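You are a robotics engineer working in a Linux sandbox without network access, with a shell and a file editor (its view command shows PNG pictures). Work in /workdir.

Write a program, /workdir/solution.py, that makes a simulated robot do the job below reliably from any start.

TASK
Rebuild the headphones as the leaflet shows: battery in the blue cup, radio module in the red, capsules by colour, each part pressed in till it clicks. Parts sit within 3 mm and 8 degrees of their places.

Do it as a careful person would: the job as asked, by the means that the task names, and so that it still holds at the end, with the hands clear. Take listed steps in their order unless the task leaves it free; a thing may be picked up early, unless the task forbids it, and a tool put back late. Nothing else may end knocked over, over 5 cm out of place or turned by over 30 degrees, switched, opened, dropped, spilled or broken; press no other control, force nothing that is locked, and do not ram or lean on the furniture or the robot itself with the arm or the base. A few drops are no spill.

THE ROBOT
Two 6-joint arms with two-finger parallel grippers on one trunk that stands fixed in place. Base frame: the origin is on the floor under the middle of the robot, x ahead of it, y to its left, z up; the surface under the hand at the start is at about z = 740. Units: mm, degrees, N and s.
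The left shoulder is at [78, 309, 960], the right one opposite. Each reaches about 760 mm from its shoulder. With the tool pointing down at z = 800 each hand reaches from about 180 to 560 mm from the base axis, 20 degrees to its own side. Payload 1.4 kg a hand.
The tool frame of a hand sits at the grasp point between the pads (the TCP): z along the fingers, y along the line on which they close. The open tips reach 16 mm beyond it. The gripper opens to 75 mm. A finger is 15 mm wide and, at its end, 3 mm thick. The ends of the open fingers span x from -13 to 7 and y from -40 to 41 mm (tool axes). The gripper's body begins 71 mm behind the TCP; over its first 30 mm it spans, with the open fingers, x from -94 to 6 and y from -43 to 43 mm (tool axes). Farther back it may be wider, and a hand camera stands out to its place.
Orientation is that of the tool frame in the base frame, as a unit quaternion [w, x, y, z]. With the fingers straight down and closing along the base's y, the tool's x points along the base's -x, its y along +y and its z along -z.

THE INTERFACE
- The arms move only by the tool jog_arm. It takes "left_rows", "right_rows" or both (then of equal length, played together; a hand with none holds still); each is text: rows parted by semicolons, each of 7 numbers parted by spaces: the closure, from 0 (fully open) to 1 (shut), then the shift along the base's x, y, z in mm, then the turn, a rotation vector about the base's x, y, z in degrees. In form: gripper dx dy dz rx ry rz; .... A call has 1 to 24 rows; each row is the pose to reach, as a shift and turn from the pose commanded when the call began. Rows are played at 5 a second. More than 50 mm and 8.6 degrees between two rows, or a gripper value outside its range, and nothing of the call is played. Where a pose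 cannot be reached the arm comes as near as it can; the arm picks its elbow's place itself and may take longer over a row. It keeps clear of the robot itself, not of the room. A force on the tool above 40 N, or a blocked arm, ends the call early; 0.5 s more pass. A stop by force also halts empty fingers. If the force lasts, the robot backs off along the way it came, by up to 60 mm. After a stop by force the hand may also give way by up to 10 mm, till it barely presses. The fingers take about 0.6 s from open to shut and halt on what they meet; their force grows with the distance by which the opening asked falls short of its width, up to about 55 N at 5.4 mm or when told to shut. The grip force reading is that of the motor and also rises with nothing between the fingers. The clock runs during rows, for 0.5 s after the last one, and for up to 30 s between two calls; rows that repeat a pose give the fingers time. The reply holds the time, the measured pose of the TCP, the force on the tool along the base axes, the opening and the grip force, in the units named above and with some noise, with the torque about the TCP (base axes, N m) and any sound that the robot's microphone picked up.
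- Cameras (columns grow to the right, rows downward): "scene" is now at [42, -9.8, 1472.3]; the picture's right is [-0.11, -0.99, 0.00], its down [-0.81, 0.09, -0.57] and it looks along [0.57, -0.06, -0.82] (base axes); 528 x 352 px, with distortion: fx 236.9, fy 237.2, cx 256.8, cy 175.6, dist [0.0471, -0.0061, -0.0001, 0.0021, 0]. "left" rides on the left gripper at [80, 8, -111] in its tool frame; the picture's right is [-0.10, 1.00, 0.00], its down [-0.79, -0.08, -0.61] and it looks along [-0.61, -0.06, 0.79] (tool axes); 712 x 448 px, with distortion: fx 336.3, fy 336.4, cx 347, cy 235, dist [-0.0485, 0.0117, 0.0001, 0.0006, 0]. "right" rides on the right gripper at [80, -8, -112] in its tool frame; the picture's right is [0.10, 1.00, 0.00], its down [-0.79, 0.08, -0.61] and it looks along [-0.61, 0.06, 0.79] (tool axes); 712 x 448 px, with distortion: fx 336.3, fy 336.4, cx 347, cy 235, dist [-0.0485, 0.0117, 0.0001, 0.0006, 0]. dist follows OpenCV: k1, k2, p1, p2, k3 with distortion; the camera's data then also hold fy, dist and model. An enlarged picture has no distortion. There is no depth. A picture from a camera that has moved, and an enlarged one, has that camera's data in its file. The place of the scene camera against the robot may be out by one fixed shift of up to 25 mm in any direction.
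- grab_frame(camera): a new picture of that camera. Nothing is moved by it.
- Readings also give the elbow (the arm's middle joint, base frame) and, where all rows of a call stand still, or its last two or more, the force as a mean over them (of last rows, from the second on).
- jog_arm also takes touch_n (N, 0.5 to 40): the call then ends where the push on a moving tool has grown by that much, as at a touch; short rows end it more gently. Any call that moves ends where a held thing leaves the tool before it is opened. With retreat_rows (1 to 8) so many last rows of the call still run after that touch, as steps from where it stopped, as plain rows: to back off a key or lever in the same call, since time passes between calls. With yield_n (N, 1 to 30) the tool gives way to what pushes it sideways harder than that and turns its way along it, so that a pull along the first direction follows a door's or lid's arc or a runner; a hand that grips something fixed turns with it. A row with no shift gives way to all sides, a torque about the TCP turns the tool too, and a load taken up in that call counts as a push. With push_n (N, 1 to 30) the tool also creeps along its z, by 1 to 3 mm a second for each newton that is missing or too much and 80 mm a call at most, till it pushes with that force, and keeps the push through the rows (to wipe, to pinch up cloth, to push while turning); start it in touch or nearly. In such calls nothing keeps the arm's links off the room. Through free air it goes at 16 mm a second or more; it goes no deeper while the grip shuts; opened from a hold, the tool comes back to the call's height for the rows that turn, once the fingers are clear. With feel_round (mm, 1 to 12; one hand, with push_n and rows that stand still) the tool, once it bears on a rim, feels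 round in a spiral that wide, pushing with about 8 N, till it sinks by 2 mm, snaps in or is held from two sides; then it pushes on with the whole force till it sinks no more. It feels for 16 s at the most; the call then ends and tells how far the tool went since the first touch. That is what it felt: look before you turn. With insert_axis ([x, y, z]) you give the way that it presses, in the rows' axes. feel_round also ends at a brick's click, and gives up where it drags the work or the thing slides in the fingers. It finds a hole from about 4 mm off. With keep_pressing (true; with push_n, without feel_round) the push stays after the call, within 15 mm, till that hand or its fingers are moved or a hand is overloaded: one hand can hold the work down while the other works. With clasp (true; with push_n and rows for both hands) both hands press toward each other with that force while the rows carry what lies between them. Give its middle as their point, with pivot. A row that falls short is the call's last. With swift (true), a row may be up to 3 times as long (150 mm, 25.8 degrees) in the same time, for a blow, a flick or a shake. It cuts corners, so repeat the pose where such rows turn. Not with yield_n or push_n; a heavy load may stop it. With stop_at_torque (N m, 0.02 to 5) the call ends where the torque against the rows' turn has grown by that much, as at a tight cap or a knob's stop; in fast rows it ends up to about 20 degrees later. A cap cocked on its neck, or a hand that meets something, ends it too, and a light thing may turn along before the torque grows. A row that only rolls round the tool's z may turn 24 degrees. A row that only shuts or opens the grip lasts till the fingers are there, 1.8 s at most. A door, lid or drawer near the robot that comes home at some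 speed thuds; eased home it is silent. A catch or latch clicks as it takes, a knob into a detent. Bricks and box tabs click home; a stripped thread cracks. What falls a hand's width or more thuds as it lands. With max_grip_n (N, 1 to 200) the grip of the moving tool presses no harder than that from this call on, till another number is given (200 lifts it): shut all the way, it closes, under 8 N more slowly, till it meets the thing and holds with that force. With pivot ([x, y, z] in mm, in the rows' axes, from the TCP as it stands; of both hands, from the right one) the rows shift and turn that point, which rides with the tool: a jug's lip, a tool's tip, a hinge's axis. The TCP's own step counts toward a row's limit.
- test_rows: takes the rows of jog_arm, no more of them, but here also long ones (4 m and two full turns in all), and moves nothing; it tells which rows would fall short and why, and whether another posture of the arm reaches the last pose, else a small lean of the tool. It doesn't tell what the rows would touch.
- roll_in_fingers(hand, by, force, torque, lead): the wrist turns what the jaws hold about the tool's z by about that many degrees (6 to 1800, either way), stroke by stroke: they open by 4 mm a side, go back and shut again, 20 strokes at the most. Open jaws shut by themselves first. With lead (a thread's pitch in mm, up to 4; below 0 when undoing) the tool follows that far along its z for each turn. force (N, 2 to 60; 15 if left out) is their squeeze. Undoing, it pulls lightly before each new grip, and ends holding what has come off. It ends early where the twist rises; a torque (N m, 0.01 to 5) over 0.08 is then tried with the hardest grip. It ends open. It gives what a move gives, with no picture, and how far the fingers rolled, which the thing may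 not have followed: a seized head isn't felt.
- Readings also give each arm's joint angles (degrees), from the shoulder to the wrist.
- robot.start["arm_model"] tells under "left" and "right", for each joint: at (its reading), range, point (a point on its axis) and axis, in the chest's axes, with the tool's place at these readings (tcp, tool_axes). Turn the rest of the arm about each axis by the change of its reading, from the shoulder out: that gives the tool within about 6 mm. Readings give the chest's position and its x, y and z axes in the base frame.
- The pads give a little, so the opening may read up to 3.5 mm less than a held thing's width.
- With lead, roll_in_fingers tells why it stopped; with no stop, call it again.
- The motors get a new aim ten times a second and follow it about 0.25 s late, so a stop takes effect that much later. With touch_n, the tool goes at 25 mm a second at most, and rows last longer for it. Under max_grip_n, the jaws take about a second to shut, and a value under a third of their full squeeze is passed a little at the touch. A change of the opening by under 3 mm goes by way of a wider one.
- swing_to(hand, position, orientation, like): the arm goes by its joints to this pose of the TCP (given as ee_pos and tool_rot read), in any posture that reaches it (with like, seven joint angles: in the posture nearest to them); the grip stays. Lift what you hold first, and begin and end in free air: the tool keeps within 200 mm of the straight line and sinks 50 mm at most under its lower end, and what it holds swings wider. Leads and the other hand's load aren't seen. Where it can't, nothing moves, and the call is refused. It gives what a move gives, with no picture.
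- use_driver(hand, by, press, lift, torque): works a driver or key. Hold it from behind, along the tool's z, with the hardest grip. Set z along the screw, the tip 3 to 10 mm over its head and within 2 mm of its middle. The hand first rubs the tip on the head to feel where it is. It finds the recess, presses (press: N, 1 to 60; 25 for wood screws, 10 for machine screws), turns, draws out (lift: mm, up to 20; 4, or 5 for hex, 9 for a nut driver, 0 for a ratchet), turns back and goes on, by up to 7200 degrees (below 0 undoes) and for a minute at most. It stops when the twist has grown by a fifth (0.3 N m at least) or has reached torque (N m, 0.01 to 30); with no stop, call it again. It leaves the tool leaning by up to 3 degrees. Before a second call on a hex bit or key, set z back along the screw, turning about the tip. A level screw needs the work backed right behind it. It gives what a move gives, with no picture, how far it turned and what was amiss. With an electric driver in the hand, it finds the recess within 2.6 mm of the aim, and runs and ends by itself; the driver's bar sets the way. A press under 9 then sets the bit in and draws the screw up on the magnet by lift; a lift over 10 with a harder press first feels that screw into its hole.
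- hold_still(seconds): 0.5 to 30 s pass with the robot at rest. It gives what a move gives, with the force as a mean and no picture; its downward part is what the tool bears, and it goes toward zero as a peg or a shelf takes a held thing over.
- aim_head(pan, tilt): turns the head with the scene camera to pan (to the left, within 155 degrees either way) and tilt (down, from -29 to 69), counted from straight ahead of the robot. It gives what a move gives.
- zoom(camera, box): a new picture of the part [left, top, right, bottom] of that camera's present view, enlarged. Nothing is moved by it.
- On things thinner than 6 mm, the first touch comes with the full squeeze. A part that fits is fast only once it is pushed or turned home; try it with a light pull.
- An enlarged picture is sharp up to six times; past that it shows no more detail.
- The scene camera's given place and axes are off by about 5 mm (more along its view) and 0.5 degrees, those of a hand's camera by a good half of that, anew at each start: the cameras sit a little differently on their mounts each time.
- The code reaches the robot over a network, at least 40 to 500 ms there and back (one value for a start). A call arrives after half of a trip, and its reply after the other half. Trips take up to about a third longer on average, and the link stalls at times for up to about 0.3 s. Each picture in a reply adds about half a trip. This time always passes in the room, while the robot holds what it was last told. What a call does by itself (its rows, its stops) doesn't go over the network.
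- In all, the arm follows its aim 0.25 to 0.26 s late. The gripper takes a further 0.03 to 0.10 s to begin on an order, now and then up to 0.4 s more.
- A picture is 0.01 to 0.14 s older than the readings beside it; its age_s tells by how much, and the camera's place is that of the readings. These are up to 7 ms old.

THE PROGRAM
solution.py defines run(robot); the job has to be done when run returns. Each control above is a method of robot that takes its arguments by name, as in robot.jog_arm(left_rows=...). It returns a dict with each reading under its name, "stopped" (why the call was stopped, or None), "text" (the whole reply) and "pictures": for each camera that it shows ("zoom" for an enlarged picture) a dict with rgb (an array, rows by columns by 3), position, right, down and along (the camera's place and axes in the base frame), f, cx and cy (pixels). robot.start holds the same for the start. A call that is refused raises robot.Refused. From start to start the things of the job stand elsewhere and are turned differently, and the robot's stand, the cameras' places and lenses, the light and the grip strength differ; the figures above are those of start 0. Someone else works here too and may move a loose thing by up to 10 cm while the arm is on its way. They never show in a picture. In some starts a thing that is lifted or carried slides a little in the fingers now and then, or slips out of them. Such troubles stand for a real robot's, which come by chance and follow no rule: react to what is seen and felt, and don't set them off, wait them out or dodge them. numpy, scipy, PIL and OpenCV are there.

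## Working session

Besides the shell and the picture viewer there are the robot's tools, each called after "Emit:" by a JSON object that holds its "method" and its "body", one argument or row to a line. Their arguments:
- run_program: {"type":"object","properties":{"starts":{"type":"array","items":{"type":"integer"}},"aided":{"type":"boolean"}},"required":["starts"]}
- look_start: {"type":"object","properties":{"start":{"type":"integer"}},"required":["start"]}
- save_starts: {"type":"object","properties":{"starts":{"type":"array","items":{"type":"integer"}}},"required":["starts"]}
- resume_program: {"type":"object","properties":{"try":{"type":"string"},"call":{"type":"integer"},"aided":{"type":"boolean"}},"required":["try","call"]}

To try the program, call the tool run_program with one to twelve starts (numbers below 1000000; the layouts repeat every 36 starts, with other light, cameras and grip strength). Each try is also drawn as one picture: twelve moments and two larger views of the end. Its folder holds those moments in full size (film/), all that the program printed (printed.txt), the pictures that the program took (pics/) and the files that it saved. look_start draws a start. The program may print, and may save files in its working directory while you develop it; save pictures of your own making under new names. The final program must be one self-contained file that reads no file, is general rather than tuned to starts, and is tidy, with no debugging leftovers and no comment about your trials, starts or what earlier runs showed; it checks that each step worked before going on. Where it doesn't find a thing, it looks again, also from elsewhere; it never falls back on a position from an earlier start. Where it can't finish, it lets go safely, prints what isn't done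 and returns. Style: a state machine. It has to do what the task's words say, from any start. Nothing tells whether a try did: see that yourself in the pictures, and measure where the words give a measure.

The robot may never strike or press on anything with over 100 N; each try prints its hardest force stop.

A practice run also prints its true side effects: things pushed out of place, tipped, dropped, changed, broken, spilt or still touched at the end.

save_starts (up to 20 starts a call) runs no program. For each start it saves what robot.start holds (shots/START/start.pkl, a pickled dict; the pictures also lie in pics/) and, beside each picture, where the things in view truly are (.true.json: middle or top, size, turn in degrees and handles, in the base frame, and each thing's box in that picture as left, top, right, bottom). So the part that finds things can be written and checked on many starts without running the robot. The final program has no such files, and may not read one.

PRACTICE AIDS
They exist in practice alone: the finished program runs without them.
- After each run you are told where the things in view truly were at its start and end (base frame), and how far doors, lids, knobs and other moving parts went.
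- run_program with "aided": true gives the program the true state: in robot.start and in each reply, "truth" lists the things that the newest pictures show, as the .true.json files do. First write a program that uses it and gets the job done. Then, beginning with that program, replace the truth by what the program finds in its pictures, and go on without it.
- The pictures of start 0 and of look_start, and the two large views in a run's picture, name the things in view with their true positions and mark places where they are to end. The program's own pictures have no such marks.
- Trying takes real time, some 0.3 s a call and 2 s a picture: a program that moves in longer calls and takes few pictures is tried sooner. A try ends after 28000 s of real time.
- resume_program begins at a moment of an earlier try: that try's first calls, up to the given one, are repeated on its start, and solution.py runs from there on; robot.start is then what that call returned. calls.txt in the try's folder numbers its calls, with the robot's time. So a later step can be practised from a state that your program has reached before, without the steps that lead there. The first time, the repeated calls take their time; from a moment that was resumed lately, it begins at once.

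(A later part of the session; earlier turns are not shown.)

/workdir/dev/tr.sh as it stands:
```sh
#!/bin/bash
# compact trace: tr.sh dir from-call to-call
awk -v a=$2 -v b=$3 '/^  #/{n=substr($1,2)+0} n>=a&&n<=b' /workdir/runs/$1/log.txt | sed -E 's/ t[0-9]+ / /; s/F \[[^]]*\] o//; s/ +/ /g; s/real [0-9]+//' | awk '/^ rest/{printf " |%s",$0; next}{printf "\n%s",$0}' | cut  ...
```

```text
truly, at the end (base frame, mm): bare headphone frame middle [474.0, 26.0, 753.0], turned -83.0 degrees; baffle ring middle [411.0, 82.0, 769.0], turned 126.0 degrees; blue speaker capsule middle [411.0, 82.0, 778.0], turned 172.0 degrees; ear pad middle [411.0, 82.0, 788.0], turned 42.0 degrees; baffle ring middle [426.0, -43.0, 769.0], turned -13.0 degrees; red speaker capsule middle [426.0, -43.0, 778.0], turned 87.0 degrees; ear pad middle [448.0, -83.0, 779.0], turned 1.0 degrees; headband cushion middle [279.0, -117.0, 753.0], turned 22.0 degrees; wheelhouse middle [380.0, -445.0, 755.0], turned -105.0 degrees; brown carton right bottom flap middle [310.0, 660.0, 744.0], turned to -0.0 degrees (shut 90.0, open 0.0); brown carton back bottom flap middle [306.0, 690.0, 751.0], turned to 0.0 degrees (shut 90.0, open 0.0); blue tape gun middle [414.0, 449.0, 769.0], turned 10.0 degrees; brown carton right wall middle [390.0, 660.0, 744.0], turned to 2.0 degrees (shut 90.0, open 0.0); wheelhouse roof middle [395.0, -372.0, 751.0], turned -70.0 degrees; brown carton back wall middle [390.0, 690.0, 751.0], turned to 178.0 degrees (shut 90.0, open 0.0); model sea base middle [422.0, -670.0, 756.0], turned -90.0 degrees
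truly, parts that move: brown carton back wall turns from 90 (shut) to 0 (open) degrees: 178 at the start, 178 to 178 on the way, 178 at the end; brown carton right bottom flap turns from 90 (shut) to 0 (open) degrees: -0 at the start, -0 to -0 on the way, -0 at the end; brown carton back bottom flap turns from 90 (shut) to 0 (open) degrees: 0 at the start, 0 to 0 on the way, 0 at the end; brown carton right wall turns from 90 (shut) to 0 (open) degrees: 2 at the start, 2 to 2 on the way, 2 at the end; brown carton back top flap turns from 90 (shut) to 0 (open) degrees: 0 at the start, 0 to 0 on the way, 0 at the end
Not done: ear pad, cushion

start 42: the program ran to its end; ended at 1083 s after 667 calls; force stops 0; side effects: wj cushion on the floor; picture: runs/027_start42/film.png
truly, at the start (base frame, mm): bare headphone frame middle [575.0, -19.0, 753.0], turned 3.0 degrees; headphone battery middle [426.0, -40.0, 746.0], turned -92.0 degrees; radio module middle [408.0, 21.0, 746.0], turned 45.0 degrees; baffle ring middle [481.0, 175.0, 748.0], turned 38.0 degrees; blue speaker capsule middle [353.0, 210.0, 748.0], turned 104.0 degrees; ear pad middle [608.0, 192.0, 753.0], turned 177.0 degrees; baffle ring middle [496.0, -198.0, 748.0], turned -107.0 degrees; red speaker capsule middle [389.0, -170.0, 748.0], turned -60.0 degrees; ear pad middle [634.0, -202.0, 753.0], turned 12.0 degrees; headband cushion middle [335.0, -7.0, 753.0], turned -85.0 degrees; brown carton right bottom flap middle [410.0, 610.0, 744.0], turned to -0.0 degrees (shut 90.0, open 0.0); brown carton back bottom flap middle [406.0, 640.0, 751.0], turned to 0.0 degrees (shut 90.0, open 0.0); blue tape gun middle [514.0, 399.0, 769.0], turned 10.0 degrees; brown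 carton right wall middle [490.0, 610.0, 744.0], turned to 2.0 degrees (shut 90.0, open 0.0); brown carton back wall middle [490.0, 640.0, 751.0], turned to 178.0 degrees (shut 90.0, open 0.0); wheelhouse roof middle [495.0, -422.0, 751.0], turned -70.0 degrees
truly, at the end (base frame, mm): bare headphone frame middle [352.0, -54.0, 753.0], turned -56.0 degrees; baffle ring middle [271.0, -33.0, 769.0], turned 63.0 degrees; blue speaker capsule middle [271.0, -33.0, 778.0], turned 49.0 degrees; ear pad middle [341.0, -138.0, 788.0], turned 130.0 degrees; baffle ring middle [341.0, -138.0, 769.0], turned -36.0 degrees; red speaker capsule middle [341.0, -138.0, 778.0], turned 60.0 degrees; ear pad middle [271.0, -33.0, 788.0], turned -55.0 degrees; headband cushion middle [401.0, 323.0, 13.0], turned 35.0 degrees; brown carton back bottom flap middle [406.0, 640.0, 751.0], turned to 0.0 degrees (shut 90.0, open 0.0); wheelhouse middle [480.0, -495.0, 755.0], turned -105.0 degrees; wheelhouse roof middle [495.0, -422.0, 751.0], turned -70.0 degrees; brown carton back wall middle [490.0, 640.0, 751.0], turned to 178.0 degrees (shut 90.0, open 0.0); blue tape gun middle [514.0, 399.0, 769.0], turned 10.0 degrees; brown carton front bottom flap middle [406.0, 780.0, 742.0], turned to 0.0 degrees (shut 90.0, open 0.0); brown carton left bottom flap middle [410.0, 810.0, 748.0], turned to 0.0 degrees (shut 90.0, open 0.0); model sea base middle [522.0, -720.0, 756.0], turned -90.0 degrees
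truly, parts that move: brown carton right bottom flap turns from 90 (shut) to 0 (open) degrees: -0 at the start, -0 to -0 on the way, -0 at the end; brown carton back bottom flap turns from 90 (shut) to 0 (open) degrees: 0 at the start, 0 to 0 on the way, 0 at the end; brown carton right wall turns from 90 (shut) to 0 (open) degrees: 2 at the start, 2 to 2 on the way, 2 at the end; brown carton back wall turns from 90 (shut) to 0 (open) degrees: 178 at the start, 178 to 178 on the way, 178 at the end; brown carton front bottom flap turns from 90 (shut) to 0 (open) degrees: 0 at the start, 0 to 0 on the way, 0 at the end; brown carton left bottom flap turns from 90 (shut) to 0 (open) degrees: 0 at the start, 0 to 0 on the way, 0 at the end; brown carton back top flap turns from 90 (shut) to 0 (open) degrees: 0 at the start, 0 to 0 on the way, 0 at the end; brown carton right top flap turns from 90 (shut) to 0 (open) degrees: -0 at the start, -0 to -0 on the way, -0 at the end
Not done: cushion

start 43: the program ran to its end; ended at 506 s after 350 calls; force stops 0; side effects: none; picture: runs/027_start43/film.png
truly, at the start (base frame, mm): bare headphone frame middle [514.0, -50.0, 753.0], turned -84.0 degrees; headphone battery middle [331.0, -4.0, 746.0], turned -142.0 degrees; radio module middle [375.0, -165.0, 746.0], turned 80.0 degrees; baffle ring middle [459.0, 182.0, 748.0], turned 180.0 degrees; blue speaker capsule middle [368.0, 90.0, 748.0], turned 0.0 degrees; ear pad middle [576.0, 235.0, 753.0], turned -11.0 degrees; baffle ring middle [478.0, -237.0, 748.0], turned -99.0 degrees; red speaker capsule middle [372.0, -252.0, 748.0], turned -126.0 degrees; ear pad middle [625.0, -270.0, 753.0], turned -94.0 degrees; headband cushion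 middle [339.0, -103.0, 753.0], turned 179.0 degrees; wheelhouse roof middle [495.0, -422.0, 751.0], turned -70.0 degrees; wheelhouse middle [480.0, -495.0, 755.0], turned -105.0 degrees; blue tape gun middle [514.0, 399.0, 769.0], turned 10.0 degrees; deckhouse middle [625.0, -465.0, 755.0], turned -28.0 degrees
truly, at the end (base frame, mm): bare headphone frame middle [475.0, -145.0, 753.0], turned -122.0 degrees; baffle ring middle [461.0, -62.0, 769.0], turned 178.0 degrees; blue speaker capsule middle [461.0, -62.0, 778.0], turned 20.0 degrees; ear pad middle [461.0, -62.0, 788.0], turned -55.0 degrees; baffle ring middle [394.0, -168.0, 769.0], turned -164.0 degrees; red speaker capsule middle [394.0, -168.0, 778.0], turned 154.0 degrees; ear pad middle [394.0, -168.0, 788.0], turned -136.0 degrees; headband cushion middle [550.0, -192.0, 756.0], turned -122.0 degrees; brown carton right bottom flap middle [410.0, 610.0, 744.0], turned to -0.0 degrees (shut 90.0, open 0.0); brown carton back bottom flap middle [406.0, 640.0, 751.0], turned to 0.0 degrees (shut 90.0, open 0.0); wheelhouse middle [480.0, -495.0, 755.0], turned -105.0 degrees; brown carton right wall middle [490.0, 610.0, 744.0], turned to 2.0 degrees (shut 90.0, open 0.0); wheelhouse roof middle [495.0, -422.0, 751.0], turned -70.0 degrees; brown carton back wall middle [490.0, 640.0, 751.0], turned to 178.0 degrees (shut 90.0, open 0.0); blue tape gun middle [514.0, 399.0, 769.0], turned 10.0 degrees; brown carton front bottom flap middle [406.0, 780.0, 742.0], turned to 0.0 degrees (shut 90.0, open 0.0)
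truly, parts that move: brown carton right wall turns from 90 (shut) to 0 (open) degrees: 2 at the start, 2 to 2 on the way, 2 at the end; brown carton back wall turns from 90 (shut) to 0 (open) degrees: 178 at the start, 178 to 178 on the way, 178 at the end; brown carton front bottom flap turns from 90 (shut) to 0 (open) degrees: 0 at the start, 0 to 0 on the way, 0 at the end; brown carton right bottom flap turns from 90 (shut) to 0 (open) degrees: -0 at the start, -0 to -0 on the way, -0 at the end; brown carton back bottom flap turns from 90 (shut) to 0 (open) degrees: 0 at the start, 0 to 0 on the way, 0 at the end
The headphones are rebuilt.

start 44: the program ran to its end; ended at 553 s after 374 calls; force stops 0; side effects: none; picture: runs/027_start44/film.png
truly, at the start (base frame, mm): bare headphone frame middle [583.0, -11.0, 753.0], turned -89.0 degrees; headphone battery middle [451.0, 191.0, 746.0], turned 51.0 degrees; radio module middle [422.0, -137.0, 746.0], turned -24.0 degrees; baffle ring middle [551.0, 261.0, 748.0], turned -136.0 degrees; blue speaker capsule middle [441.0, 279.0, 748.0], turned 89.0 degrees; ear pad middle [679.0, 166.0, 753.0], turned 85.0 degrees; baffle ring middle [521.0, -206.0, 748.0], turned -71.0 degrees; red speaker capsule middle [424.0, -216.0, 748.0], turned -1.0 degrees; ear pad middle [718.0, -209.0, 753.0], turned -89.0 degrees; headband cushion middle [411.0, -41.0, 753.0], turned -13.0 degrees; wheelhouse roof middle [545.0, -372.0, 751.0], turned -70.0 degrees
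truly, at the end (base frame, mm): bare headphone frame middle [508.0, 77.0, 753.0], turned -11.0 degrees; baffle ring middle [436.0, 34.0, 769.0], turned -162.0 degrees; blue speaker capsule middle [436.0, 34.0, 778.0], turned 137.0 degrees; ear pad middle [436.0, 34.0, 788.0], turned 133.0 degrees; baffle ring middle [559.0, 10.0, 769.0], turned 55.0 degrees; red speaker capsule middle [559.0, 10.0, 778.0], turned -149.0 degrees; ear pad middle [559.0, 10.0, 788.0], turned 13.0 degrees; headband cushion middle [525.0, 163.0, 756.0], turned -11.0 degrees; brown carton back bottom flap middle [456.0, 690.0, 751.0], turned to 0.0 degrees (shut 90.0, open 0.0); wheelhouse middle [530.0, -445.0, 755.0], turned -105.0 degrees; wheelhouse roof middle [545.0, -372.0, 751.0], turned -70.0 degrees; blue tape gun middle [564.0, 449.0, 769.0], turned 10.0 degrees; brown carton back wall middle [540.0, 690.0, 751.0], turned to 178.0 degrees (shut 90.0, open 0.0); model sea base middle [572.0, -670.0, 756.0], turned -90.0 degrees; brown carton left bottom flap middle [460.0, 860.0, 748.0], turned to 0.0 degrees (shut 90.0, open 0.0); brown carton back top flap middle [624.0, 690.0, 751.0], turned to 0.0 degrees (shut 90.0, open 0.0)
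truly, parts that move: brown carton front bottom flap turns from 90 (shut) to 0 (open) degrees: 0 at the start, 0 to 0 on the way, 0 at the end; brown carton right top flap turns from 90 (shut) to 0 (open) degrees: -0 at the start, -0 to -0 on the way, -0 at the end; brown carton back bottom flap turns from 90 (shut) to 0 (open) degrees: 0 at the start, 0 to 0 on the way, 0 at the end; brown carton back wall turns from 90 (shut) to 0 (open) degrees: 178 at the start, 178 to 178 on the way, 178 at the end; brown carton right bottom flap turns from 90 (shut) to 0 (open) degrees: -0 at the start, -0 to -0 on the way, -0 at the end; brown carton right wall turns from 90 (shut) to 0 (open) degrees: 2 at the start, 2 to 2 on the way, 2 at the end; brown carton left bottom flap turns from 90 (shut) to 0 (open) degrees: 0 at the start, 0 to 0 on the way, 0 at the end; brown carton back top flap turns from 90 (shut) to 0 (open) degrees: 0 at the start, 0 to 0 on the way, 0 at the end
The headphones are rebuilt.

start 45: the program ran to its end; ended at 584 s after 374 calls; force stops 0; side effects: none; picture: runs/027_start45/film.png
truly, at the start (base frame, mm): bare headphone frame middle [574.0, -11.0, 753.0], turned 8.0 degrees; headphone battery middle [401.0, 43.0, 746.0], turned 82.0 degrees; radio module middle [382.0, -176.0, 746.0], turned -92.0 degrees; baffle ring middle [503.0, 210.0, 748.0], turned -84.0 degrees; blue speaker capsule middle [373.0, 214.0, 748.0], turned 45.0 degrees; ear pad middle [630.0, 204.0, 753.0], turned -172.0 degrees; baffle ring middle [459.0, -201.0, 748.0], turned -95.0 degrees; red speaker capsule middle [349.0, -236.0, 748.0], turned 91.0 degrees; ear pad middle [630.0, -194.0, 753.0], turned 95.0 degrees; headband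 cushion middle [384.0, 123.0, 753.0], turned 50.0 degrees; wheelhouse roof middle [495.0, -372.0, 751.0], turned -70.0 degrees; blue tape gun middle [514.0, 449.0, 769.0], turned 10.0 degrees; brown carton right bottom flap middle [410.0, 660.0, 744.0], turned to -0.0 degrees (shut 90.0, open 0.0); wheelhouse middle [480.0, -445.0, 755.0], turned -105.0 degrees; brown carton back bottom flap middle [406.0, 690.0, 751.0], turned to 0.0 degrees (shut 90.0, open 0.0); brown carton right wall middle [490.0, 660.0, 744.0], turned to 2.0 degrees (shut 90.0, open 0.0)
truly, at the end (base frame, mm): bare headphone frame middle [486.0, -15.0, 753.0], turned -40.0 degrees; baffle ring middle [402.0, -18.0, 769.0], turned -120.0 degrees; blue speaker capsule middle [402.0, -18.0, 778.0], turned -73.0 degrees; ear pad middle [402.0, -18.0, 788.0], turned 132.0 degrees; baffle ring middle [499.0, -99.0, 769.0], turned -138.0 degrees; red speaker capsule middle [499.0, -99.0, 778.0], turned 38.0 degrees; ear pad middle [499.0, -99.0, 788.0], turned 43.0 degrees; headband cushion middle [543.0, 53.0, 756.0], turned -40.0 degrees; brown carton right bottom flap middle [410.0, 660.0, 744.0], turned to -0.0 degrees (shut 90.0, open 0.0); brown carton back bottom flap middle [406.0, 690.0, 751.0], turned to 0.0 degrees (shut 90.0, open 0.0); wheelhouse middle [480.0, -445.0, 755.0], turned -105.0 degrees; brown carton right wall middle [490.0, 660.0, 744.0], turned to 2.0 degrees (shut 90.0, open 0.0); blue tape gun middle [514.0, 449.0, 769.0], turned 10.0 degrees; wheelhouse roof middle [495.0, -372.0, 751.0], turned -70.0 degrees; brown carton back wall middle [490.0, 690.0, 751.0], turned to 178.0 degrees (shut 90.0, open 0.0); model sea base middle [522.0, -670.0, 756.0], turned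 -90.0 degrees
truly, parts that move: brown carton right bottom flap turns from 90 (shut) to 0 (open) degrees: -0 at the start, -0 to -0 on the way, -0 at the end; brown carton back bottom flap turns from 90 (shut) to 0 (open) degrees: 0 at the start, 0 to 0 on the way, 0 at the end; brown carton right wall turns from 90 (shut) to 0 (open) degrees: 2 at the start, 2 to 2 on the way, 2 at the end; brown carton back wall turns from 90 (shut) to 0 (open) degrees: 178 at the start, 178 to 178 on the way, 178 at the end; brown carton front bottom flap turns from 90 (shut) to 0 (open) degrees: 0 at the start, 0 to 0 on the way, 0 at the end
The headphones are rebuilt.

start 46: the program ran to its end; ended at 1233 s after 660 calls; force stops 0; side effects: none; picture: runs/027_start46/film.png
truly, at the start (base frame, mm): bare headphone frame middle [556.0, -98.0, 753.0], turned -88.0 degrees; headphone battery middle [387.0, 43.0, 746.0], turned -165.0 degrees; radio module middle [397.0, -275.0, 746.0], turned 31.0 degrees; baffle ring middle [508.0, 103.0, 748.0], turned -88.0 degrees; blue speaker capsule middle [401.0, 104.0, 748.0], turned 76.0 degrees; ear pad middle [617.0, 92.0, 753.0], turned -92.0 degrees; baffle ring middle [393.0, -126.0, 748.0], turned 95.0 degrees; red speaker capsule middle [502.0, -338.0, 748.0], turned 87.0 degrees; ear pad middle [598.0, -285.0, 753.0], turned -176.0 degrees; headband cushion middle [355.0, -18.0, 753.0], turned -176.0 degrees; brown carton right bottom flap middle [410.0, 560.0, 744.0], turned to -0.0 degrees (shut 90.0, open 0.0); brown carton back bottom flap middle [406.0, 590.0, 751.0], turned to 0.0 degrees (shut 90.0, open 0.0); blue tape gun middle [514.0, 349.0, 769.0], turned 10.0 degrees; brown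 carton right wall middle [490.0, 560.0, 744.0], turned to 2.0 degrees (shut 90.0, open 0.0); brown carton back wall middle [490.0, 590.0, 751.0], turned to 178.0 degrees (shut 90.0, open 0.0); brown carton right top flap middle [570.0, 560.0, 744.0], turned to -0.0 degrees (shut 90.0, open 0.0)
truly, at the end (base frame, mm): bare headphone frame middle [496.0, -176.0, 753.0], turned -151.0 degrees; baffle ring middle [524.0, -97.0, 769.0], turned 159.0 degrees; blue speaker capsule middle [524.0, -97.0, 778.0], turned -1.0 degrees; ear pad middle [524.0, -97.0, 788.0], turned 154.0 degrees; baffle ring middle [414.0, -157.0, 769.0], turned -19.0 degrees; red speaker capsule middle [414.0, -157.0, 778.0], turned 59.0 degrees; ear pad middle [414.0, -157.0, 788.0], turned 169.0 degrees; headband cushion middle [395.0, -13.0, 751.0], turned -175.0 degrees; brown carton back bottom flap middle [406.0, 590.0, 751.0], turned to 0.0 degrees (shut 90.0, open 0.0); wheelhouse middle [480.0, -545.0, 755.0], turned -105.0 degrees; wheelhouse roof middle [495.0, -472.0, 751.0], turned -70.0 degrees; brown carton back wall middle [490.0, 590.0, 751.0], turned to 178.0 degrees (shut 90.0, open 0.0); brown carton front bottom flap middle [406.0, 730.0, 742.0], turned to 0.0 degrees (shut 90.0, open 0.0); brown carton left bottom flap middle [410.0, 760.0, 748.0], turned to 0.0 degrees (shut 90.0, open 0.0); blue tape gun middle [514.0, 349.0, 769.0], turned 10.0 degrees; brown carton back top flap middle [574.0, 590.0, 751.0], turned to 0.0 degrees (shut 90.0, open 0.0)
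truly, parts that move: brown carton right bottom flap turns from 90 (shut) to 0 (open) degrees: -0 at the start, -0 to -0 on the way, -0 at the end; brown carton back bottom flap turns from 90 (shut) to 0 (open) degrees: 0 at the start, 0 to 0 on the way, 0 at the end; brown carton right wall turns from 90 (shut) to 0 (open) degrees: 2 at the start, 2 to 2 on the way, 2 at the end; brown carton back wall turns from 90 (shut) to 0 (open) degrees: 178 at the start, 178 to 178 on the way, 178 at the end; brown carton right top flap turns from 90 (shut) to 0 (open) degrees: -0 at the start, -0 to -0 on the way, -0 at the end; brown carton front bottom flap turns from 90 (shut) to 0 (open) degrees: 0 at the start, 0 to 0 on the way, 0 at the end; brown carton left bottom flap turns from 90 (shut) to 0 (open) degrees: 0 at the start, 0 to 0 on the way, 0 at the end; brown carton back top flap turns from 90 (shut) to 0 (open) degrees: 0 at the start, 0 to 0 on the way, 0 at the end
Not done: cushion

start 48: the program ran to its end; ended at 529 s after 374 calls; force stops 0; side effects: none; picture: runs/027_start48/film.png
truly, at the start (base frame, mm): bare headphone frame middle [491.0, -49.0, 753.0], turned 92.0 degrees; headphone battery middle [295.0, 42.0, 746.0], turned 105.0 degrees; radio module middle [359.0, -177.0, 746.0], turned -103.0 degrees; baffle ring middle [313.0, 230.0, 748.0], turned 2.0 degrees; blue speaker capsule middle [326.0, 122.0, 748.0], turned 167.0 degrees; ear pad middle [504.0, 207.0, 753.0], turned -164.0 degrees; baffle ring middle [419.0, -296.0, 748.0], turned 65.0 degrees; red speaker capsule middle [297.0, -256.0, 748.0], turned 132.0 degrees; ear pad middle [583.0, -274.0, 753.0], turned -138.0 degrees; headband cushion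 middle [335.0, -83.0, 753.0], turned -96.0 degrees; wheelhouse roof middle [445.0, -422.0, 751.0], turned -70.0 degrees; wheelhouse middle [430.0, -495.0, 755.0], turned -105.0 degrees; deckhouse middle [575.0, -465.0, 755.0], turned -28.0 degrees
truly, at the end (base frame, mm): bare headphone frame middle [498.0, -54.0, 753.0], turned 91.0 degrees; baffle ring middle [552.0, 11.0, 769.0], turned -86.0 degrees; blue speaker capsule middle [555.0, -115.0, 778.0], turned -146.0 degrees; ear pad middle [552.0, 11.0, 788.0], turned -170.0 degrees; baffle ring middle [555.0, -115.0, 769.0], turned 119.0 degrees; red speaker capsule middle [552.0, 11.0, 778.0], turned 159.0 degrees; ear pad middle [555.0, -115.0, 788.0], turned -137.0 degrees; headband cushion middle [409.0, -56.0, 756.0], turned 91.0 degrees; brown carton back bottom flap middle [356.0, 640.0, 751.0], turned to 0.0 degrees (shut 90.0, open 0.0); wheelhouse middle [430.0, -495.0, 755.0], turned -105.0 degrees; brown carton right wall middle [440.0, 610.0, 744.0], turned to 2.0 degrees (shut 90.0, open 0.0); wheelhouse roof middle [445.0, -422.0, 751.0], turned -70.0 degrees; brown carton back wall middle [440.0, 640.0, 751.0], turned to 178.0 degrees (shut 90.0, open 0.0); blue tape gun middle [464.0, 399.0, 769.0], turned 10.0 degrees; brown carton front bottom flap middle [356.0, 780.0, 742.0], turned to 0.0 degrees (shut 90.0, open 0.0); model sea base middle [472.0, -720.0, 756.0], turned -90.0 degrees
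truly, parts that move: brown carton back wall turns from 90 (shut) to 0 (open) degrees: 178 at the start, 178 to 178 on the way, 178 at the end; brown carton right top flap turns from 90 (shut) to 0 (open) degrees: -0 at the start, -0 to -0 on the way, -0 at the end; brown carton back top flap turns from 90 (shut) to 0 (open) degrees: 0 at the start, 0 to 0 on the way, 0 at the end; brown carton front bottom flap turns from 90 (shut) to 0 (open) degrees: 0 at the start, 0 to 0 on the way, 0 at the end; brown carton back bottom flap turns from 90 (shut) to 0 (open) degrees: 0 at the start, 0 to 0 on the way, 0 at the end; brown carton right wall turns from 90 (shut) to 0 (open) degrees: 2 at the start, 2 to 2 on the way, 2 at the end; brown carton right bottom flap turns from 90 (shut) to 0 (open) degrees: -0 at the start, -0 to -0 on the way, -0 at the end
The headphones are rebuilt.

start 49: the program ran to its end; ended at 614 s after 414 calls; force stops 0; side effects: none; picture: runs/027_start49/film.png
truly, at the start (base frame, mm): bare headphone frame middle [620.0, -2.0, 753.0], turned -89.0 degrees; headphone battery middle [474.0, 103.0, 746.0], turned -174.0 degrees; radio module middle [384.0, -174.0, 746.0], turned 18.0 degrees; baffle ring middle [483.0, 252.0, 748.0], turned 130.0 degrees; blue speaker capsule middle [394.0, 68.0, 748.0], turned 127.0 degrees; ear pad middle [680.0, 210.0, 753.0], turned -107.0 degrees; baffle ring middle [509.0, -203.0, 748.0], turned -72.0 degrees; red speaker capsule middle [398.0, -238.0, 748.0], turned -113.0 degrees; ear pad middle [664.0, -188.0, 753.0], turned 108.0 degrees; headband cushion middle [456.0, 5.0, 753.0], turned 86.0 degrees; blue tape gun middle [564.0, 449.0, 769.0], turned 10.0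 degrees; brown carton right bottom flap middle [460.0, 660.0, 744.0], turned to -0.0 degrees (shut 90.0, open 0.0); brown carton back bottom flap middle [456.0, 690.0, 751.0], turned to 0.0 degrees (shut 90.0, open 0.0); wheelhouse roof middle [545.0, -372.0, 751.0], turned -70.0 degrees; brown carton back wall middle [540.0, 690.0, 751.0], turned to 178.0 degrees (shut 90.0, open 0.0); wheelhouse middle [530.0, -445.0, 755.0], turned -105.0 degrees
truly, at the end (base frame, mm): bare headphone frame middle [584.0, -84.0, 753.0], turned -139.0 degrees; baffle ring middle [595.0, -1.0, 769.0], turned 33.0 degrees; blue speaker capsule middle [595.0, -1.0, 778.0], turned 48.0 degrees; ear pad middle [595.0, -1.0, 788.0], turned 153.0 degrees; baffle ring middle [500.0, -83.0, 769.0], turned -74.0 degrees; red speaker capsule middle [500.0, -83.0, 778.0], turned -136.0 degrees; ear pad middle [500.0, -83.0, 788.0], turned 55.0 degrees; headband cushion middle [641.0, -151.0, 756.0], turned -139.0 degrees; brown carton back bottom flap middle [456.0, 690.0, 751.0], turned to 0.0 degrees (shut 90.0, open 0.0); wheelhouse middle [530.0, -445.0, 755.0], turned -105.0 degrees; wheelhouse roof middle [545.0, -372.0, 751.0], turned -70.0 degrees; blue tape gun middle [564.0, 449.0, 769.0], turned 10.0 degrees; brown carton back wall middle [540.0, 690.0, 751.0], turned to 178.0 degrees (shut 90.0, open 0.0); model sea base middle [572.0, -670.0, 756.0], turned -90.0 degrees; brown carton left bottom flap middle [460.0, 860.0, 748.0], turned to 0.0 degrees (shut 90.0, open 0.0)
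truly, parts that move: brown carton right bottom flap turns from 90 (shut) to 0 (open) degrees: -0 at the start, -0 to -0 on the way, -0 at the end; brown carton back bottom flap turns from 90 (shut) to 0 (open) degrees: 0 at the start, 0 to 0 on the way, 0 at the end; brown carton back wall turns from 90 (shut) to 0 (open) degrees: 178 at the start, 178 to 178 on the way, 178 at the end; brown carton front bottom flap turns from 90 (shut) to 0 (open) degrees: 0 at the start, 0 to 0 on the way, 0 at the end; brown carton right wall turns from 90 (shut) to 0 (open) degrees: 2 at the start, 2 to 2 on the way, 2 at the end; brown carton left bottom flap turns from 90 (shut) to 0 (open) degrees: 0 at the start, 0 to 0 on the way, 0 at the end; brown carton back top flap turns from 90 (shut) to 0 (open) degrees: 0 at the start, 0 to 0 on the way, 0 at the end
The headphones are rebuilt.

start 55: the program ran to its end; ended at 537 s after 387 calls; force stops 0; side effects: none; picture: runs/027_start55/film.png
truly, at the start (base frame, mm): bare headphone frame middle [581.0, -77.0, 753.0], turned -71.0 degrees; headphone battery middle [392.0, -61.0, 746.0], turned 26.0 degrees; radio module middle [423.0, -159.0, 746.0], turned 73.0 degrees; baffle ring middle [487.0, 131.0, 748.0], turned -86.0 degrees; blue speaker capsule middle [399.0, 142.0, 748.0], turned -173.0 degrees; ear pad middle [660.0, 201.0, 753.0], turned -92.0 degrees; baffle ring middle [552.0, -274.0, 748.0], turned -86.0 degrees; red speaker capsule middle [452.0, -257.0, 748.0], turned -88.0 degrees; ear pad middle [774.0, -259.0, 753.0], turned -93.0 degrees; headband cushion middle [387.0, -284.0, 753.0], turned 78.0 degrees; brown carton right bottom flap middle [460.0, 610.0,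 744.0], turned to -0.0 degrees (shut 90.0, open 0.0); brown carton back bottom flap middle [456.0, 640.0, 751.0], turned to 0.0 degrees (shut 90.0, open 0.0); wheelhouse roof middle [545.0, -422.0, 751.0], turned -70.0 degrees; blue tape gun middle [564.0, 399.0, 769.0], turned 10.0 degrees; wheelhouse middle [530.0, -495.0, 755.0], turned -105.0 degrees; brown carton back wall middle [540.0, 640.0, 751.0], turned to 178.0 degrees (shut 90.0, open 0.0)
truly, at the end (base frame, mm): bare headphone frame middle [492.0, -144.0, 753.0], turned 32.0 degrees; baffle ring middle [468.0, -224.0, 769.0], turned 6.0 degrees; blue speaker capsule middle [468.0, -224.0, 778.0], turned -99.0 degrees; ear pad middle [468.0, -224.0, 788.0], turned -24.0 degrees; baffle ring middle [575.0, -158.0, 769.0], turned 4.0 degrees; red speaker capsule middle [575.0, -158.0, 778.0], turned 26.0 degrees; ear pad middle [575.0, -158.0, 788.0], turned -13.0 degrees; headband cushion middle [446.0, -68.0, 756.0], turned 32.0 degrees; brown carton back bottom flap middle [456.0, 640.0, 751.0], turned to 0.0 degrees (shut 90.0, open 0.0); wheelhouse middle [530.0, -495.0, 755.0], turned -105.0 degrees; wheelhouse roof middle [545.0, -422.0, 751.0], turned -70.0 degrees; brown carton back wall middle [540.0, 640.0, 751.0], turned to 178.0 degrees (shut 90.0, open 0.0); brown carton front bottom flap middle [456.0, 780.0, 742.0], turned to 0.0 degrees (shut 90.0, open 0.0); blue tape gun middle [564.0, 399.0, 769.0], turned 10.0 degrees; brown carton left bottom flap middle [460.0, 810.0, 748.0], turned to 0.0 degrees (shut 90.0, open 0.0); model sea base middle [572.0, -720.0, 756.0], turned -90.0 degrees
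truly, parts that move: brown carton right bottom flap turns from 90 (shut) to 0 (open) degrees: -0 at the start, -0 to -0 on the way, -0 at the end; brown carton back bottom flap turns from 90 (shut) to 0 (open) degrees: 0 at the start, 0 to 0 on the way, 0 at the end; brown carton back wall turns from 90 (shut) to 0 (open) degrees: 178 at the start, 178 to 178 on the way, 178 at the end; brown carton front bottom flap turns from 90 (shut) to 0 (open) degrees: 0 at the start, 0 to 0 on the way, 0 at the end; brown carton left bottom flap turns from 90 (shut) to 0 (open) degrees: 0 at the start, 0 to 0 on the way, 0 at the end; brown carton right wall turns from 90 (shut) to 0 (open) degrees: 2 at the start, 2 to 2 on the way, 2 at the end; brown carton back top flap turns from 90 (shut) to 0 (open) degrees: 0 at the start, 0 to 0 on the way, 0 at the end
The headphones are rebuilt.
```

```bash
cd /workdir; python3 dev/brief.py 027 | sed -E 's/#[0-9]+ held\(T 0\.[56][0-9] \[[-0-9., ]*\]\) ?//g; s/(#[0-9]+ search\([a-z]+ F\) ?){3,}/searchF.. /g' | cut -c1-420
```

```text
027_start36  [battery l0] [radio mod r0] [baffle ri l0] [baffle ri r0] [blue caps l0] [red capsu r0] [ear pad l0] [ear pad r0] FIND_SLOT 
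 frame r19 [ -51. -110. 0. 0. 0. 88.] DRAG APPROACH insert: snap FINISH END real 671 cpu 19
027_start37  [battery r0] [radio mod r0] [baffle ri l0] 
 baffle ri r0 #129 search(baffl T) [baffle ri r0] [blue caps l0] [red capsu r0] [ear pad r0] 
 ear pad l32 insert: o o o snap FIND_SLOT 
 frame r19 [-19. -16. 0. 0. 0. -63.] DRAG APPROACH insert: snap FINISH END real 692 cpu 21
027_start38  [battery r0] 
 radio mod r0 insert: snap [baffle ri l0] [baffle ri r0] [blue caps r10] 
 red capsu r0 #190 search(red T) [red capsu r0] 
 ear pad l10 insert: snap off[0.0, 0.0, 0.0, 0.0, 0.0, 0.0] 
 ear pad r0 #270 held(T 0.49 [-0.1, 0.0, 0.0, 0.0, 0.1, 0.0]) insert: snap FIND_SLOT APPROACH #306 held(T 0.84 [-1.0, 0.3, 2.8, 0.4, -0.1, -0.4]) insert: o o o o insert: o o o o PUT_BACK SET_DOWN APPROACH insert: o o o o snap off[-1.7, 0.7, 0.6, 0.7, -0.5, 0.2] FINISH END real 820 cpu 20
027_start40  [battery l0] [radio mod r0] [baffle ri l0] [baffle ri r0] [blue caps l0] [red capsu r0] [ear pad l0] 
 ear pad r0 #275 STOP(stopped in row 14 (right hand): the held thing lef) RECOVER SCAN searchF.. #328SHORT searchF.. HUNT #339 search(ear F) #339 search(ear F) SCAN searchF.. #394SHORT searchF.. HUNT #405 search(ear F) #405 search(ear F) SCAN searchF.. #460SHORT searchF.. HUNT #471 search(ear F) #471 search(ear F) SCAN searchF.. #527SHORT searchF.. HUNT #538 search(ear F) #538 search(ear F) SCAN searchF.. #593SHORT s
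027_start42  [battery r19] 
 frame r0 [-72. -36. 0. 0. -0. -10.] DRAG 
 radio mod r-12 #95 held(T 0.91 [-6.3, -0.4, 5.3, 0.0, -14.4, -0.1]) insert: o #124 held(T 0.91 [3.5, 0.3, -6.4, -0.1, -13.8, 0.2]) PUT_BACK thud #177SHORT #178SHORT SET_DOWN #180SHORT 
 radio mod r19 #199 search(frame F) PUT_BACK SET_DOWN HUNT #209 search(frame F) #209 search(baffl T) #209 search(red T) #209 search(ear T) #209 search(cushi F) #209 search(frame T) #209 search(cushi F) [radio mod r10] [baffle ri l0] [baffle ri r0] [blue caps l0] [red capsu r0] 
 ear pad r0 insert: snap 
 ear pad l19 insert: snap HUNT #439 search(cushi F) #439 search(cushi F) SCAN searchF.. #470 search(cushi T) FIND_SLOT #473 search(cushi T) APPROACH #477 search(cushi T) FIND_SLOT #483 search(cushi F) HUNT #487 search(cushi F) #487 search(cushi F) SCAN searchF.. #505SHORT searchF.. #552 search(cushi T) FIND_SLOT #555 search(cushi F) HUNT #559 search(cushi F) #559 search(cushi F) SCAN searchF.. #580 search(cushi T) FI
027_start43  [battery r10] [radio mod r0] [baffle ri l0] [baffle ri r0] [blue caps l0] [red capsu r0] [ear pad l10] [ear pad r26] FIND_SLOT 
 frame r26 [-51. -62. 0. -0. -0. -35.] DRAG APPROACH insert: snap FINISH END real 632 cpu 20
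027_start44  [battery l19] [radio mod r10] 
 baffle ri l10 #104 search(baffl T) [baffle ri l10] [baffle ri r0] 
 blue caps l19 insert: snap off[-0.9, 0.1, 1.8, 0.2, 0.5, -0.1] [red capsu r0] 
 ear pad l32 insert: snap off[0.0, 0.0, 0.0, 0.0, 0.0, 0.0] 
 ear pad r-38 [-139. -19. 0. 0. 0. 0.] DRAG [ear pad r0] FIND_SLOT 
 frame l10 [-38. 39. 0. -0. -0. 81.] DRAG APPROACH insert: o snap FINISH END real 684 cpu 21
027_start45  [battery r19] 
 frame r10 [-139. 10. 0. -0. 0. -50.] DRAG 
 radio mod r10 insert: o o o o insert: snap [baffle ri l0] [baffle ri r0] [blue caps l0] [red capsu r0] [ear pad l26] [ear pad r26] FIND_SLOT APPROACH insert: snap FINISH END real 718 cpu 21
027_start46 
 battery r19 #34SHORT [battery r19] [radio mod r0] [baffle ri l0] [baffle ri r0] 
 blue caps r19 insert: snap off[-0.7, -0.9, 1.9, -0.7, 0.6, -0.0] HUNT #208 search(cushi T) #208 search(red T) [red capsu r0] 
 ear pad l32 insert: o snap [ear pad r0] FIND_SLOT FIND_SLOT FIND_SLOT FIND_SLOT FIND_SLOT 
 frame r26 [-55. -19. 0. 0. -0. -61.] DRAG APPROACH #398 search(frame F) PUT_BACK SET_DOWN HUNT #412 search(frame T) APPROACH insert: o o o o #458 held(T 0.76 [8.4, -1.7, -10.5, -0.2, 13.2, -1.1]) #467 held(T 0.80 [6.2, -0.3, 1.9, 0.3, 12.5, 0.1]) insert: o o o o PUT_BACK SET_DOWN #503 search(cushi F) HUNT #506 search(frame T) APPROACH #528 held(T 0.76 [-0.2, 0.6, -4.3, -0.2, -3.7, -2.3]) #555 held(T 0.80 [1.6, -0.1,
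 cushion l10 [-96. -50. -0. -0. -0. -16.] SET_DOWN APPROACH #629 search(cushi F) HUNT APPROACH #640 search(cushi F) SCAN #646 search(cushi T) FIND_SLOT FIND_SLOT FIND_SLOT GIVE_UP END real 1528 cpu 43
027_start48 
 battery r26 insert: snap off[-1.6, 0.2, -0.5, 0.3, -2.4, -0.2] 
 radio mod l32 insert: snap [baffle ri r19] [baffle ri l26] 
 blue caps r19 #189 held(F 0.49 [0.0, 0.0, 0.0, 0.0, 0.0, 0.0]) PUT_BACK SET_DOWN [blue caps r26] 
 red capsu r32 #230 search(red T) 
 red capsu l32 insert: snap off[-0.3, 0.6, 1.4, 0.6, 0.0, 0.6] [ear pad r19] [ear pad l26] FIND_SLOT APPROACH insert: snap FINISH END real 667 cpu 19
027_start49  [battery l26] 
 radio mod r26 insert: snap off[0.0, 0.0, 0.0, 0.0, 0.0, 0.0] [baffle ri l26] [baffle ri r26] 
 blue caps l26 insert: snap off[-1.2, 0.0, 1.9, -0.2, 0.5, 0.2] [red capsu r26] 
 ear pad l-30 [-139. 20. 0. 0. 0. 0.] DRAG 
 ear pad l26 insert: snap [ear pad r32] FIND_SLOT 
 frame r26 [-17. -33. 0. -0. -0. -53.] DRAG 
 frame r26 [-17. -10. 0. -0. 0. 2.] DRAG 
 cushion l10 [-38. 67. -0. 0. 0. 85.] SET_DOWN APPROACH insert: snap FINISH END real 744 cpu 25
027_start55  [battery r0] [radio mod r0] [baffle ri l26] [baffle ri r0] 
 blue caps r26 #168 held(F 0.47 [0.0, 0.0, 0.0, 0.0, 0.0, 0.0]) PUT_BACK SET_DOWN 
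 blue caps r26 insert: o o o o snap [red capsu r19] 
 ear pad l32 insert: o snap off[0.0, 0.0, 0.0, 0.0, 0.0, 0.0] 
 ear pad r-50 [-140. -8. 0. 0. 0. 0.] DRAG 
 ear pad r32 insert: snap off[0.0, 0.0, 0.0, 0.0, 0.0, 0.0] FIND_SLOT 
 frame r10 [ -9. -102. 0. -0. 0. 103.] DRAG APPROACH insert: snap FINISH END real 709 cpu 22
```

```bash
cd /workdir; dev/tr.sh 027_start40 268 282 330 | sed 's/ 0\.0 0\.0 0\.0\]/]/' | head -40; dev/tr.sh 027_start42 84 200 210 | sed 's/ 0\.0 0\.0 0\.0\]/]/' | grep -v "^STATE align\|grab_frame" | sed -E 's/\| rest/|/; s/lag \[.* ([-0-9.]+) *\]/lag \1/' | cut -c1-150 | awk 'NR<22 || (NR>22 && NR%3==0 && NR<110) || NR>=110' | head -90
```

```text
 #269 grab_frame right
 confirm ear pad True share 0.80 n 71 chi 0 [-0.1 0.1 0. -0. -0.2 0. ] at [ 532.2 -187.8 740. ] 4.4
STATE grasp 
 #270 r n6 [0.49 -0.1 0.7 -22.0 0.1 0.1 0.3] [498.1, -203.9, 770.9] 38.1 
 #271 r n3 [1.00 0.0 0.0 0.0] [497.9, -203.8, 770.6] 20.1 
STATE lift 
 #272 r n4 [1.00 0.4 0.6 19.8 -0.2 -0.0 -0.2] [494.8, -203.7, 781.1] 19.7 
 #274 grab_frame right
 held True share 0.77 n 56 change [-2. 0.2 -0.6 -0.5 0. 1.1] vs nominal [-2.5 0.2 0.1 -0.5 0. 1.1]
STATE carry 
 #275 r n14 [1.00 -88.8 131.2 59.1 0.4 0.2 32.5] [407.1, -71.6, 844.1] 0.3 stopped in row 14 (right hand): the held thing left the tool; the commanded pose is now the measured one 
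STATE recover 
 #276 r n3 [0.49 0.0 0.0 0.0] [407.3, -71.7, 844.1] 38.2 
 #277 r n5 [0.49 0.3 -0.8 45.1 0.1 -0.1 -0.0] [406.3, -72.5, 884.7] 38.2 
STATE plan 
STATE scan 
 #278 r n16 [0.00 -29.5 1.2 -30.6 2.6 -6.0 58.1] [378.5, -72.6, 856.1] 74.8 
 #280 grab_frame right
 search ear pad False at [429.7 -44.2 740. ] 35.4 cpu 0.0
 #281 r n15 [0.00 33.7 -22.0 1.9 1.2 -0.6 45.6] [410.3, -91.1, 862.0] 74.8 


 #84 r n6 [0.31 0.4 0.7 -21.9 0.4 0.0 -0.2] [404.1, 21.9, 766.5] 52.0 
 #85 r n3 [1.00 0.0 0.0 0.0] [404.4, 22.0, 765.9] 33.0 
STATE lift 
 #86 r n4 [1.00 -0.0 -1.1 19.3 -0.5 -0.2 0.4] [402.5, 19.1, 777.2] 33.0 
 held True share 1.00 n 44 change [-0.2 0.2 -0. 0. 0. 0.1] vs nominal [-0.4 0.2 0.4 0. 0. 0.1]
STATE carry 
 #89 r n24 [1.00 49.9 -110.1 23.1 -0.8 -0.2 -151.0] [451.0, -90.4, 801.6] 33.0 
 #90 r n15 [1.00 118.1 -16.9 -0.3 0.0 0.3 -75.5] [571.6, -105.3, 808.7] 33.0 
 held True share 0.95 n 42 change [-0. -0. -0. -0. -0. 0.] vs nominal [-0.4 0.2 0.4 0. 0. 0.1]
 confirm frame True share 0.81 n 253 chi 0 [ 0. -0. -0. 0.1 -0. -0. ] at [ 511.1 -105.2 740. ] -1.7
 #93 r n8 [1.00 1.5 -1.2 -29.0 -0.3 1.0 -0.6] [573.7, -106.3, 780.9] 33.0 
 held True share 0.91 n 40 change [ -6.3 -0.4 5.3 0. -14.4 -0.1] vs nominal [ -6.7 -0.2 5.7 0. -14.4 -0. ]
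 confirm frame True share 0.83 n 225 chi 1 [ 0.1 -0.2 -0.3 0.2 -0. 0. ] at [ 511.2 -105.2 740. ] -1.7
STATE carry 
 #96 r n9 [1.00 0.8 -3.0 35.4 14.4 -0.4 -0.2] [572.5, -110.3, 806.5] 33.0 
 held True share 0.77 n 33 change [ 0.3 -0. 0.1 -0. 0.1 0.1] vs nominal [ -6.3 -0.3 5.7 0. -14.3 0. ]
 confirm frame True share 0.86 n 274 chi 0 [ 0.3 0. 0.1 0.1 -0. -0.1] at [ 511.2 -105.2 740. ] -1.7
 #99 r n6 [1.00 1.5 0.5 -20.3 0.7 -1.1 0.1] [575.5, -109.4, 793.3] 33.0 
 #100 r n2 [1.00 -1.0 -0.2 -5.0 -0.3 0.5 0.1] [575.6, -109.5, 789.3] 33.0 
 #101 r n1 [1.00 -1.1 -0.1 -2.2 -0.2 0.2 0.0] [574.9, -108.5, 787.5] 33.0 
STATE insert 
 #106 r n2 [1.00 0.0 0.0 -2.8] [573.2, -108.9, 779.4] 33.0  | [ 0.5 -0.1 -3.5 -0.1 -0. -0. ] lag 8.7
 #109 r n18 [1.00 0.0 0.0 0.0] [574.6, -109.4, 775.5] 33.0  | [-0.7 -0.1 0.4 -0.2 0.3 0. ] lag 7.7
 #112 r n2 [1.00 0.0 0.0 -3.3] [574.0, -109.8, 771.9] 33.0  | [-0.1 0.2 4. -0.1 0.1 -0. ] lag 12.6
 #115 r n3 [1.00 0.0 0.0 -7.4] [575.2, -107.1, 771.3] 33.0  | [-1.2 -2.5 4.7 -1.6 0.2 -0.1] lag 29.1
 #118 r n7 [1.00 10.0 7.8 52.5 5.3 -1.7 0.1] [581.2, -101.9, 775.5] 33.0 
 confirm frame True share 0.90 n 268 chi 23 [6.6 7.1 0.1 0.2 0. 1.5] at [518. -99.1 740. ] -0.2
 confirm frame True share 0.88 n 264 chi 2 [ 0.3 -0.7 -0.2 0.1 0.1 0.1] at [518.1 -99.3 740. ] -0.2
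 held True share 0.86 n 38 change [ 0. -0. -0. -0. -0. 0.] vs nominal [ -3. 0.1 -0.7 -0. -28.1 0.2]
 #129 r n2 [1.00 -2.3 -0.8 -7.4 -0.3 0.7 0.0] [584.2, -107.3, 787.3] 33.0 
 held True share 0.91 n 40 change [-0. 0. -0. 0. -0. -0.] vs nominal [ -3. 0.1 -0.7 -0. -28.1 0.2]
 #135 r n2 [1.00 -2.4 -1.0 -7.1 -0.6 0.6 0.0] [584.3, -106.8, 785.6] 33.0 
 held True share 0.93 n 41 change [-0. 0. -0. 0. -0. -0.] vs nominal [ -3. 0.1 -0.7 -0. -28.1 0.2]
 #140 r n4 [1.00 -4.1 -1.6 -11.6 -0.8 0.7 -0.2] [584.4, -107.3, 783.5] 33.0 
 #143 r n2 [1.00 -3.4 -0.9 -6.7 -0.4 0.3 0.0] [585.3, -106.9, 782.1] 33.0 
 #146 r n1 [1.00 -5.2 -2.0 0.0 -0.6 0.9 0.1] [584.9, -107.6, 781.8] 33.0 
 #149 r n1 [1.00 -4.9 -2.0 0.0 -0.4 1.3 -0.0] [584.8, -107.9, 781.1] 33.0 
 #152 r n1 [1.00 -4.9 -2.1 0.0 -0.1 1.9 -0.1] [584.0, -108.6, 781.1] 33.0 
 #155 r n3 [1.00 -4.1 -1.8 -9.9 -0.1 1.8 -0.6] [584.0, -108.6, 780.5] 33.0 
 #158 r n2 [1.00 -2.3 -0.9 -5.3 -0.2 0.4 -0.4] [583.3, -108.7, 778.7] 33.0 
 confirm frame True share 0.89 n 253 chi 2 [-2.3 -0.4 -3.7 -0.3 0.8 -0.1] at [ 513. -103.2 740. ] -0.6
 confirm frame True share 0.89 n 250 chi 1 [-0.3 -0.1 -0.1 -0.1 0.1 0. ] at [ 512.4 -103.4 740. ] -0.6
 confirm frame True share 0.90 n 254 chi 15 [-1. -0.2 0.1 -0.1 0.3 -0. ] at [ 508.7 -104.9 740. ] -0.6
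 confirm frame True share 0.89 n 249 chi 20 [-0.9 -0.3 0.4 0.2 0.4 -0. ] at [ 504.5 -107. 740. ] -0.6
 confirm frame True share 0.90 n 254 chi 11 [-0.6 -0.6 0.1 -0. 0.3 0. ] at [ 500.8 -109.7 740. ] -0.4
STATE carry 
 #178 r n3 [1.00 12.1 12.6 2.4 -0.5 -0.0 -0.0] [378.3, 84.8, 796.9] 33.0 ['SHORT (row 1: joint 4 at its end (1 is at the shoulder); short by 12.0 mm a
 #180 r n4 [1.00 -1.3 3.1 -12.2 0.2 -0.6 -0.2] [376.0, 87.3, 769.5] 33.0 ['SHORT (row 2: joint 4 at its end (1 is at the shoulder); short by 4.0 mm an
STATE review 
STATE plan 
STATE approach  right radio module 22 pitch 19 red 
 #185 r n24 [0.47 5.3 -7.2 44.2 64.5 6.3 -83.1] [378.9, 80.6, 855.5] 39.6 
 #186 r n4 [0.47 0.0 0.0 -50.9 -0.0 0.0 0.0] [380.2, 82.3, 812.8] 39.6 
 confirm radio module True share 0.85 n 61 chi 1 [-0.3 -0.3 -0. -0. -0.1 0.7] at [388.2 78.4 740. ] 50.4
 #189 r n4 [0.47 2.7 -4.3 -26.6 0.4 0.1 0.2] [383.3, 77.7, 784.5] 39.6 
 confirm radio module True share 0.92 n 66 chi 1 [-0.2 0.2 -0.2 -0. -0.1 0.3] at [388.4 77.9 740. ] 50.6
STATE grasp 
 #192 r n6 [0.47 -0.4 0.1 -21.7 0.4 0.3 0.6] [382.6, 77.0, 762.5] 39.6 
 #193 r n3 [1.00 0.0 0.0 0.0] [382.5, 76.9, 761.4] 20.7 
STATE lift 
 #194 r n3 [1.00 0.2 -1.3 16.9 -0.5 -0.0 -0.6] [381.0, 74.8, 770.8] 20.7 
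 held True share 0.81 n 30 change [ 0.1 0.2 0. 0.1 -0. -0.4] vs nominal [-1.5 0.2 -1.2 0.1 -0. -0.4]
STATE carry 
 #197 r n16 [1.00 174.3 -183.6 21.5 -0.4 0.0 -51.2] [557.3, -106.9, 799.6] 20.7 
 held True share 0.76 n 28 change [-0. -0. -0. -0. 0. -0.] vs nominal [-1.6 0.2 -1.2 0.1 -0. -0.4]
 confirm frame False share 0.01 n 1 chi -1 [-0.8 1.1 -0. 0. 0. 0.1] at [ 500.8 -109.5 740. ] -0.4
 confirm frame False share 0.02 n 3 chi -1 [ -2.8 -19.4 0.8 -0.3 0. -3.6] at [ 500.8 -109.5 740. ] -0.4
 search frame False at [ 500.8 -109.5 740. ] -0.4 cpu 0.0
STATE put_back 
STATE carry 
 #200 r n16 [1.00 -174.6 183.4 4.9 0.7 -0.5 51.1] [382.7, 73.9, 798.3] 20.7 
STATE set_down 
```

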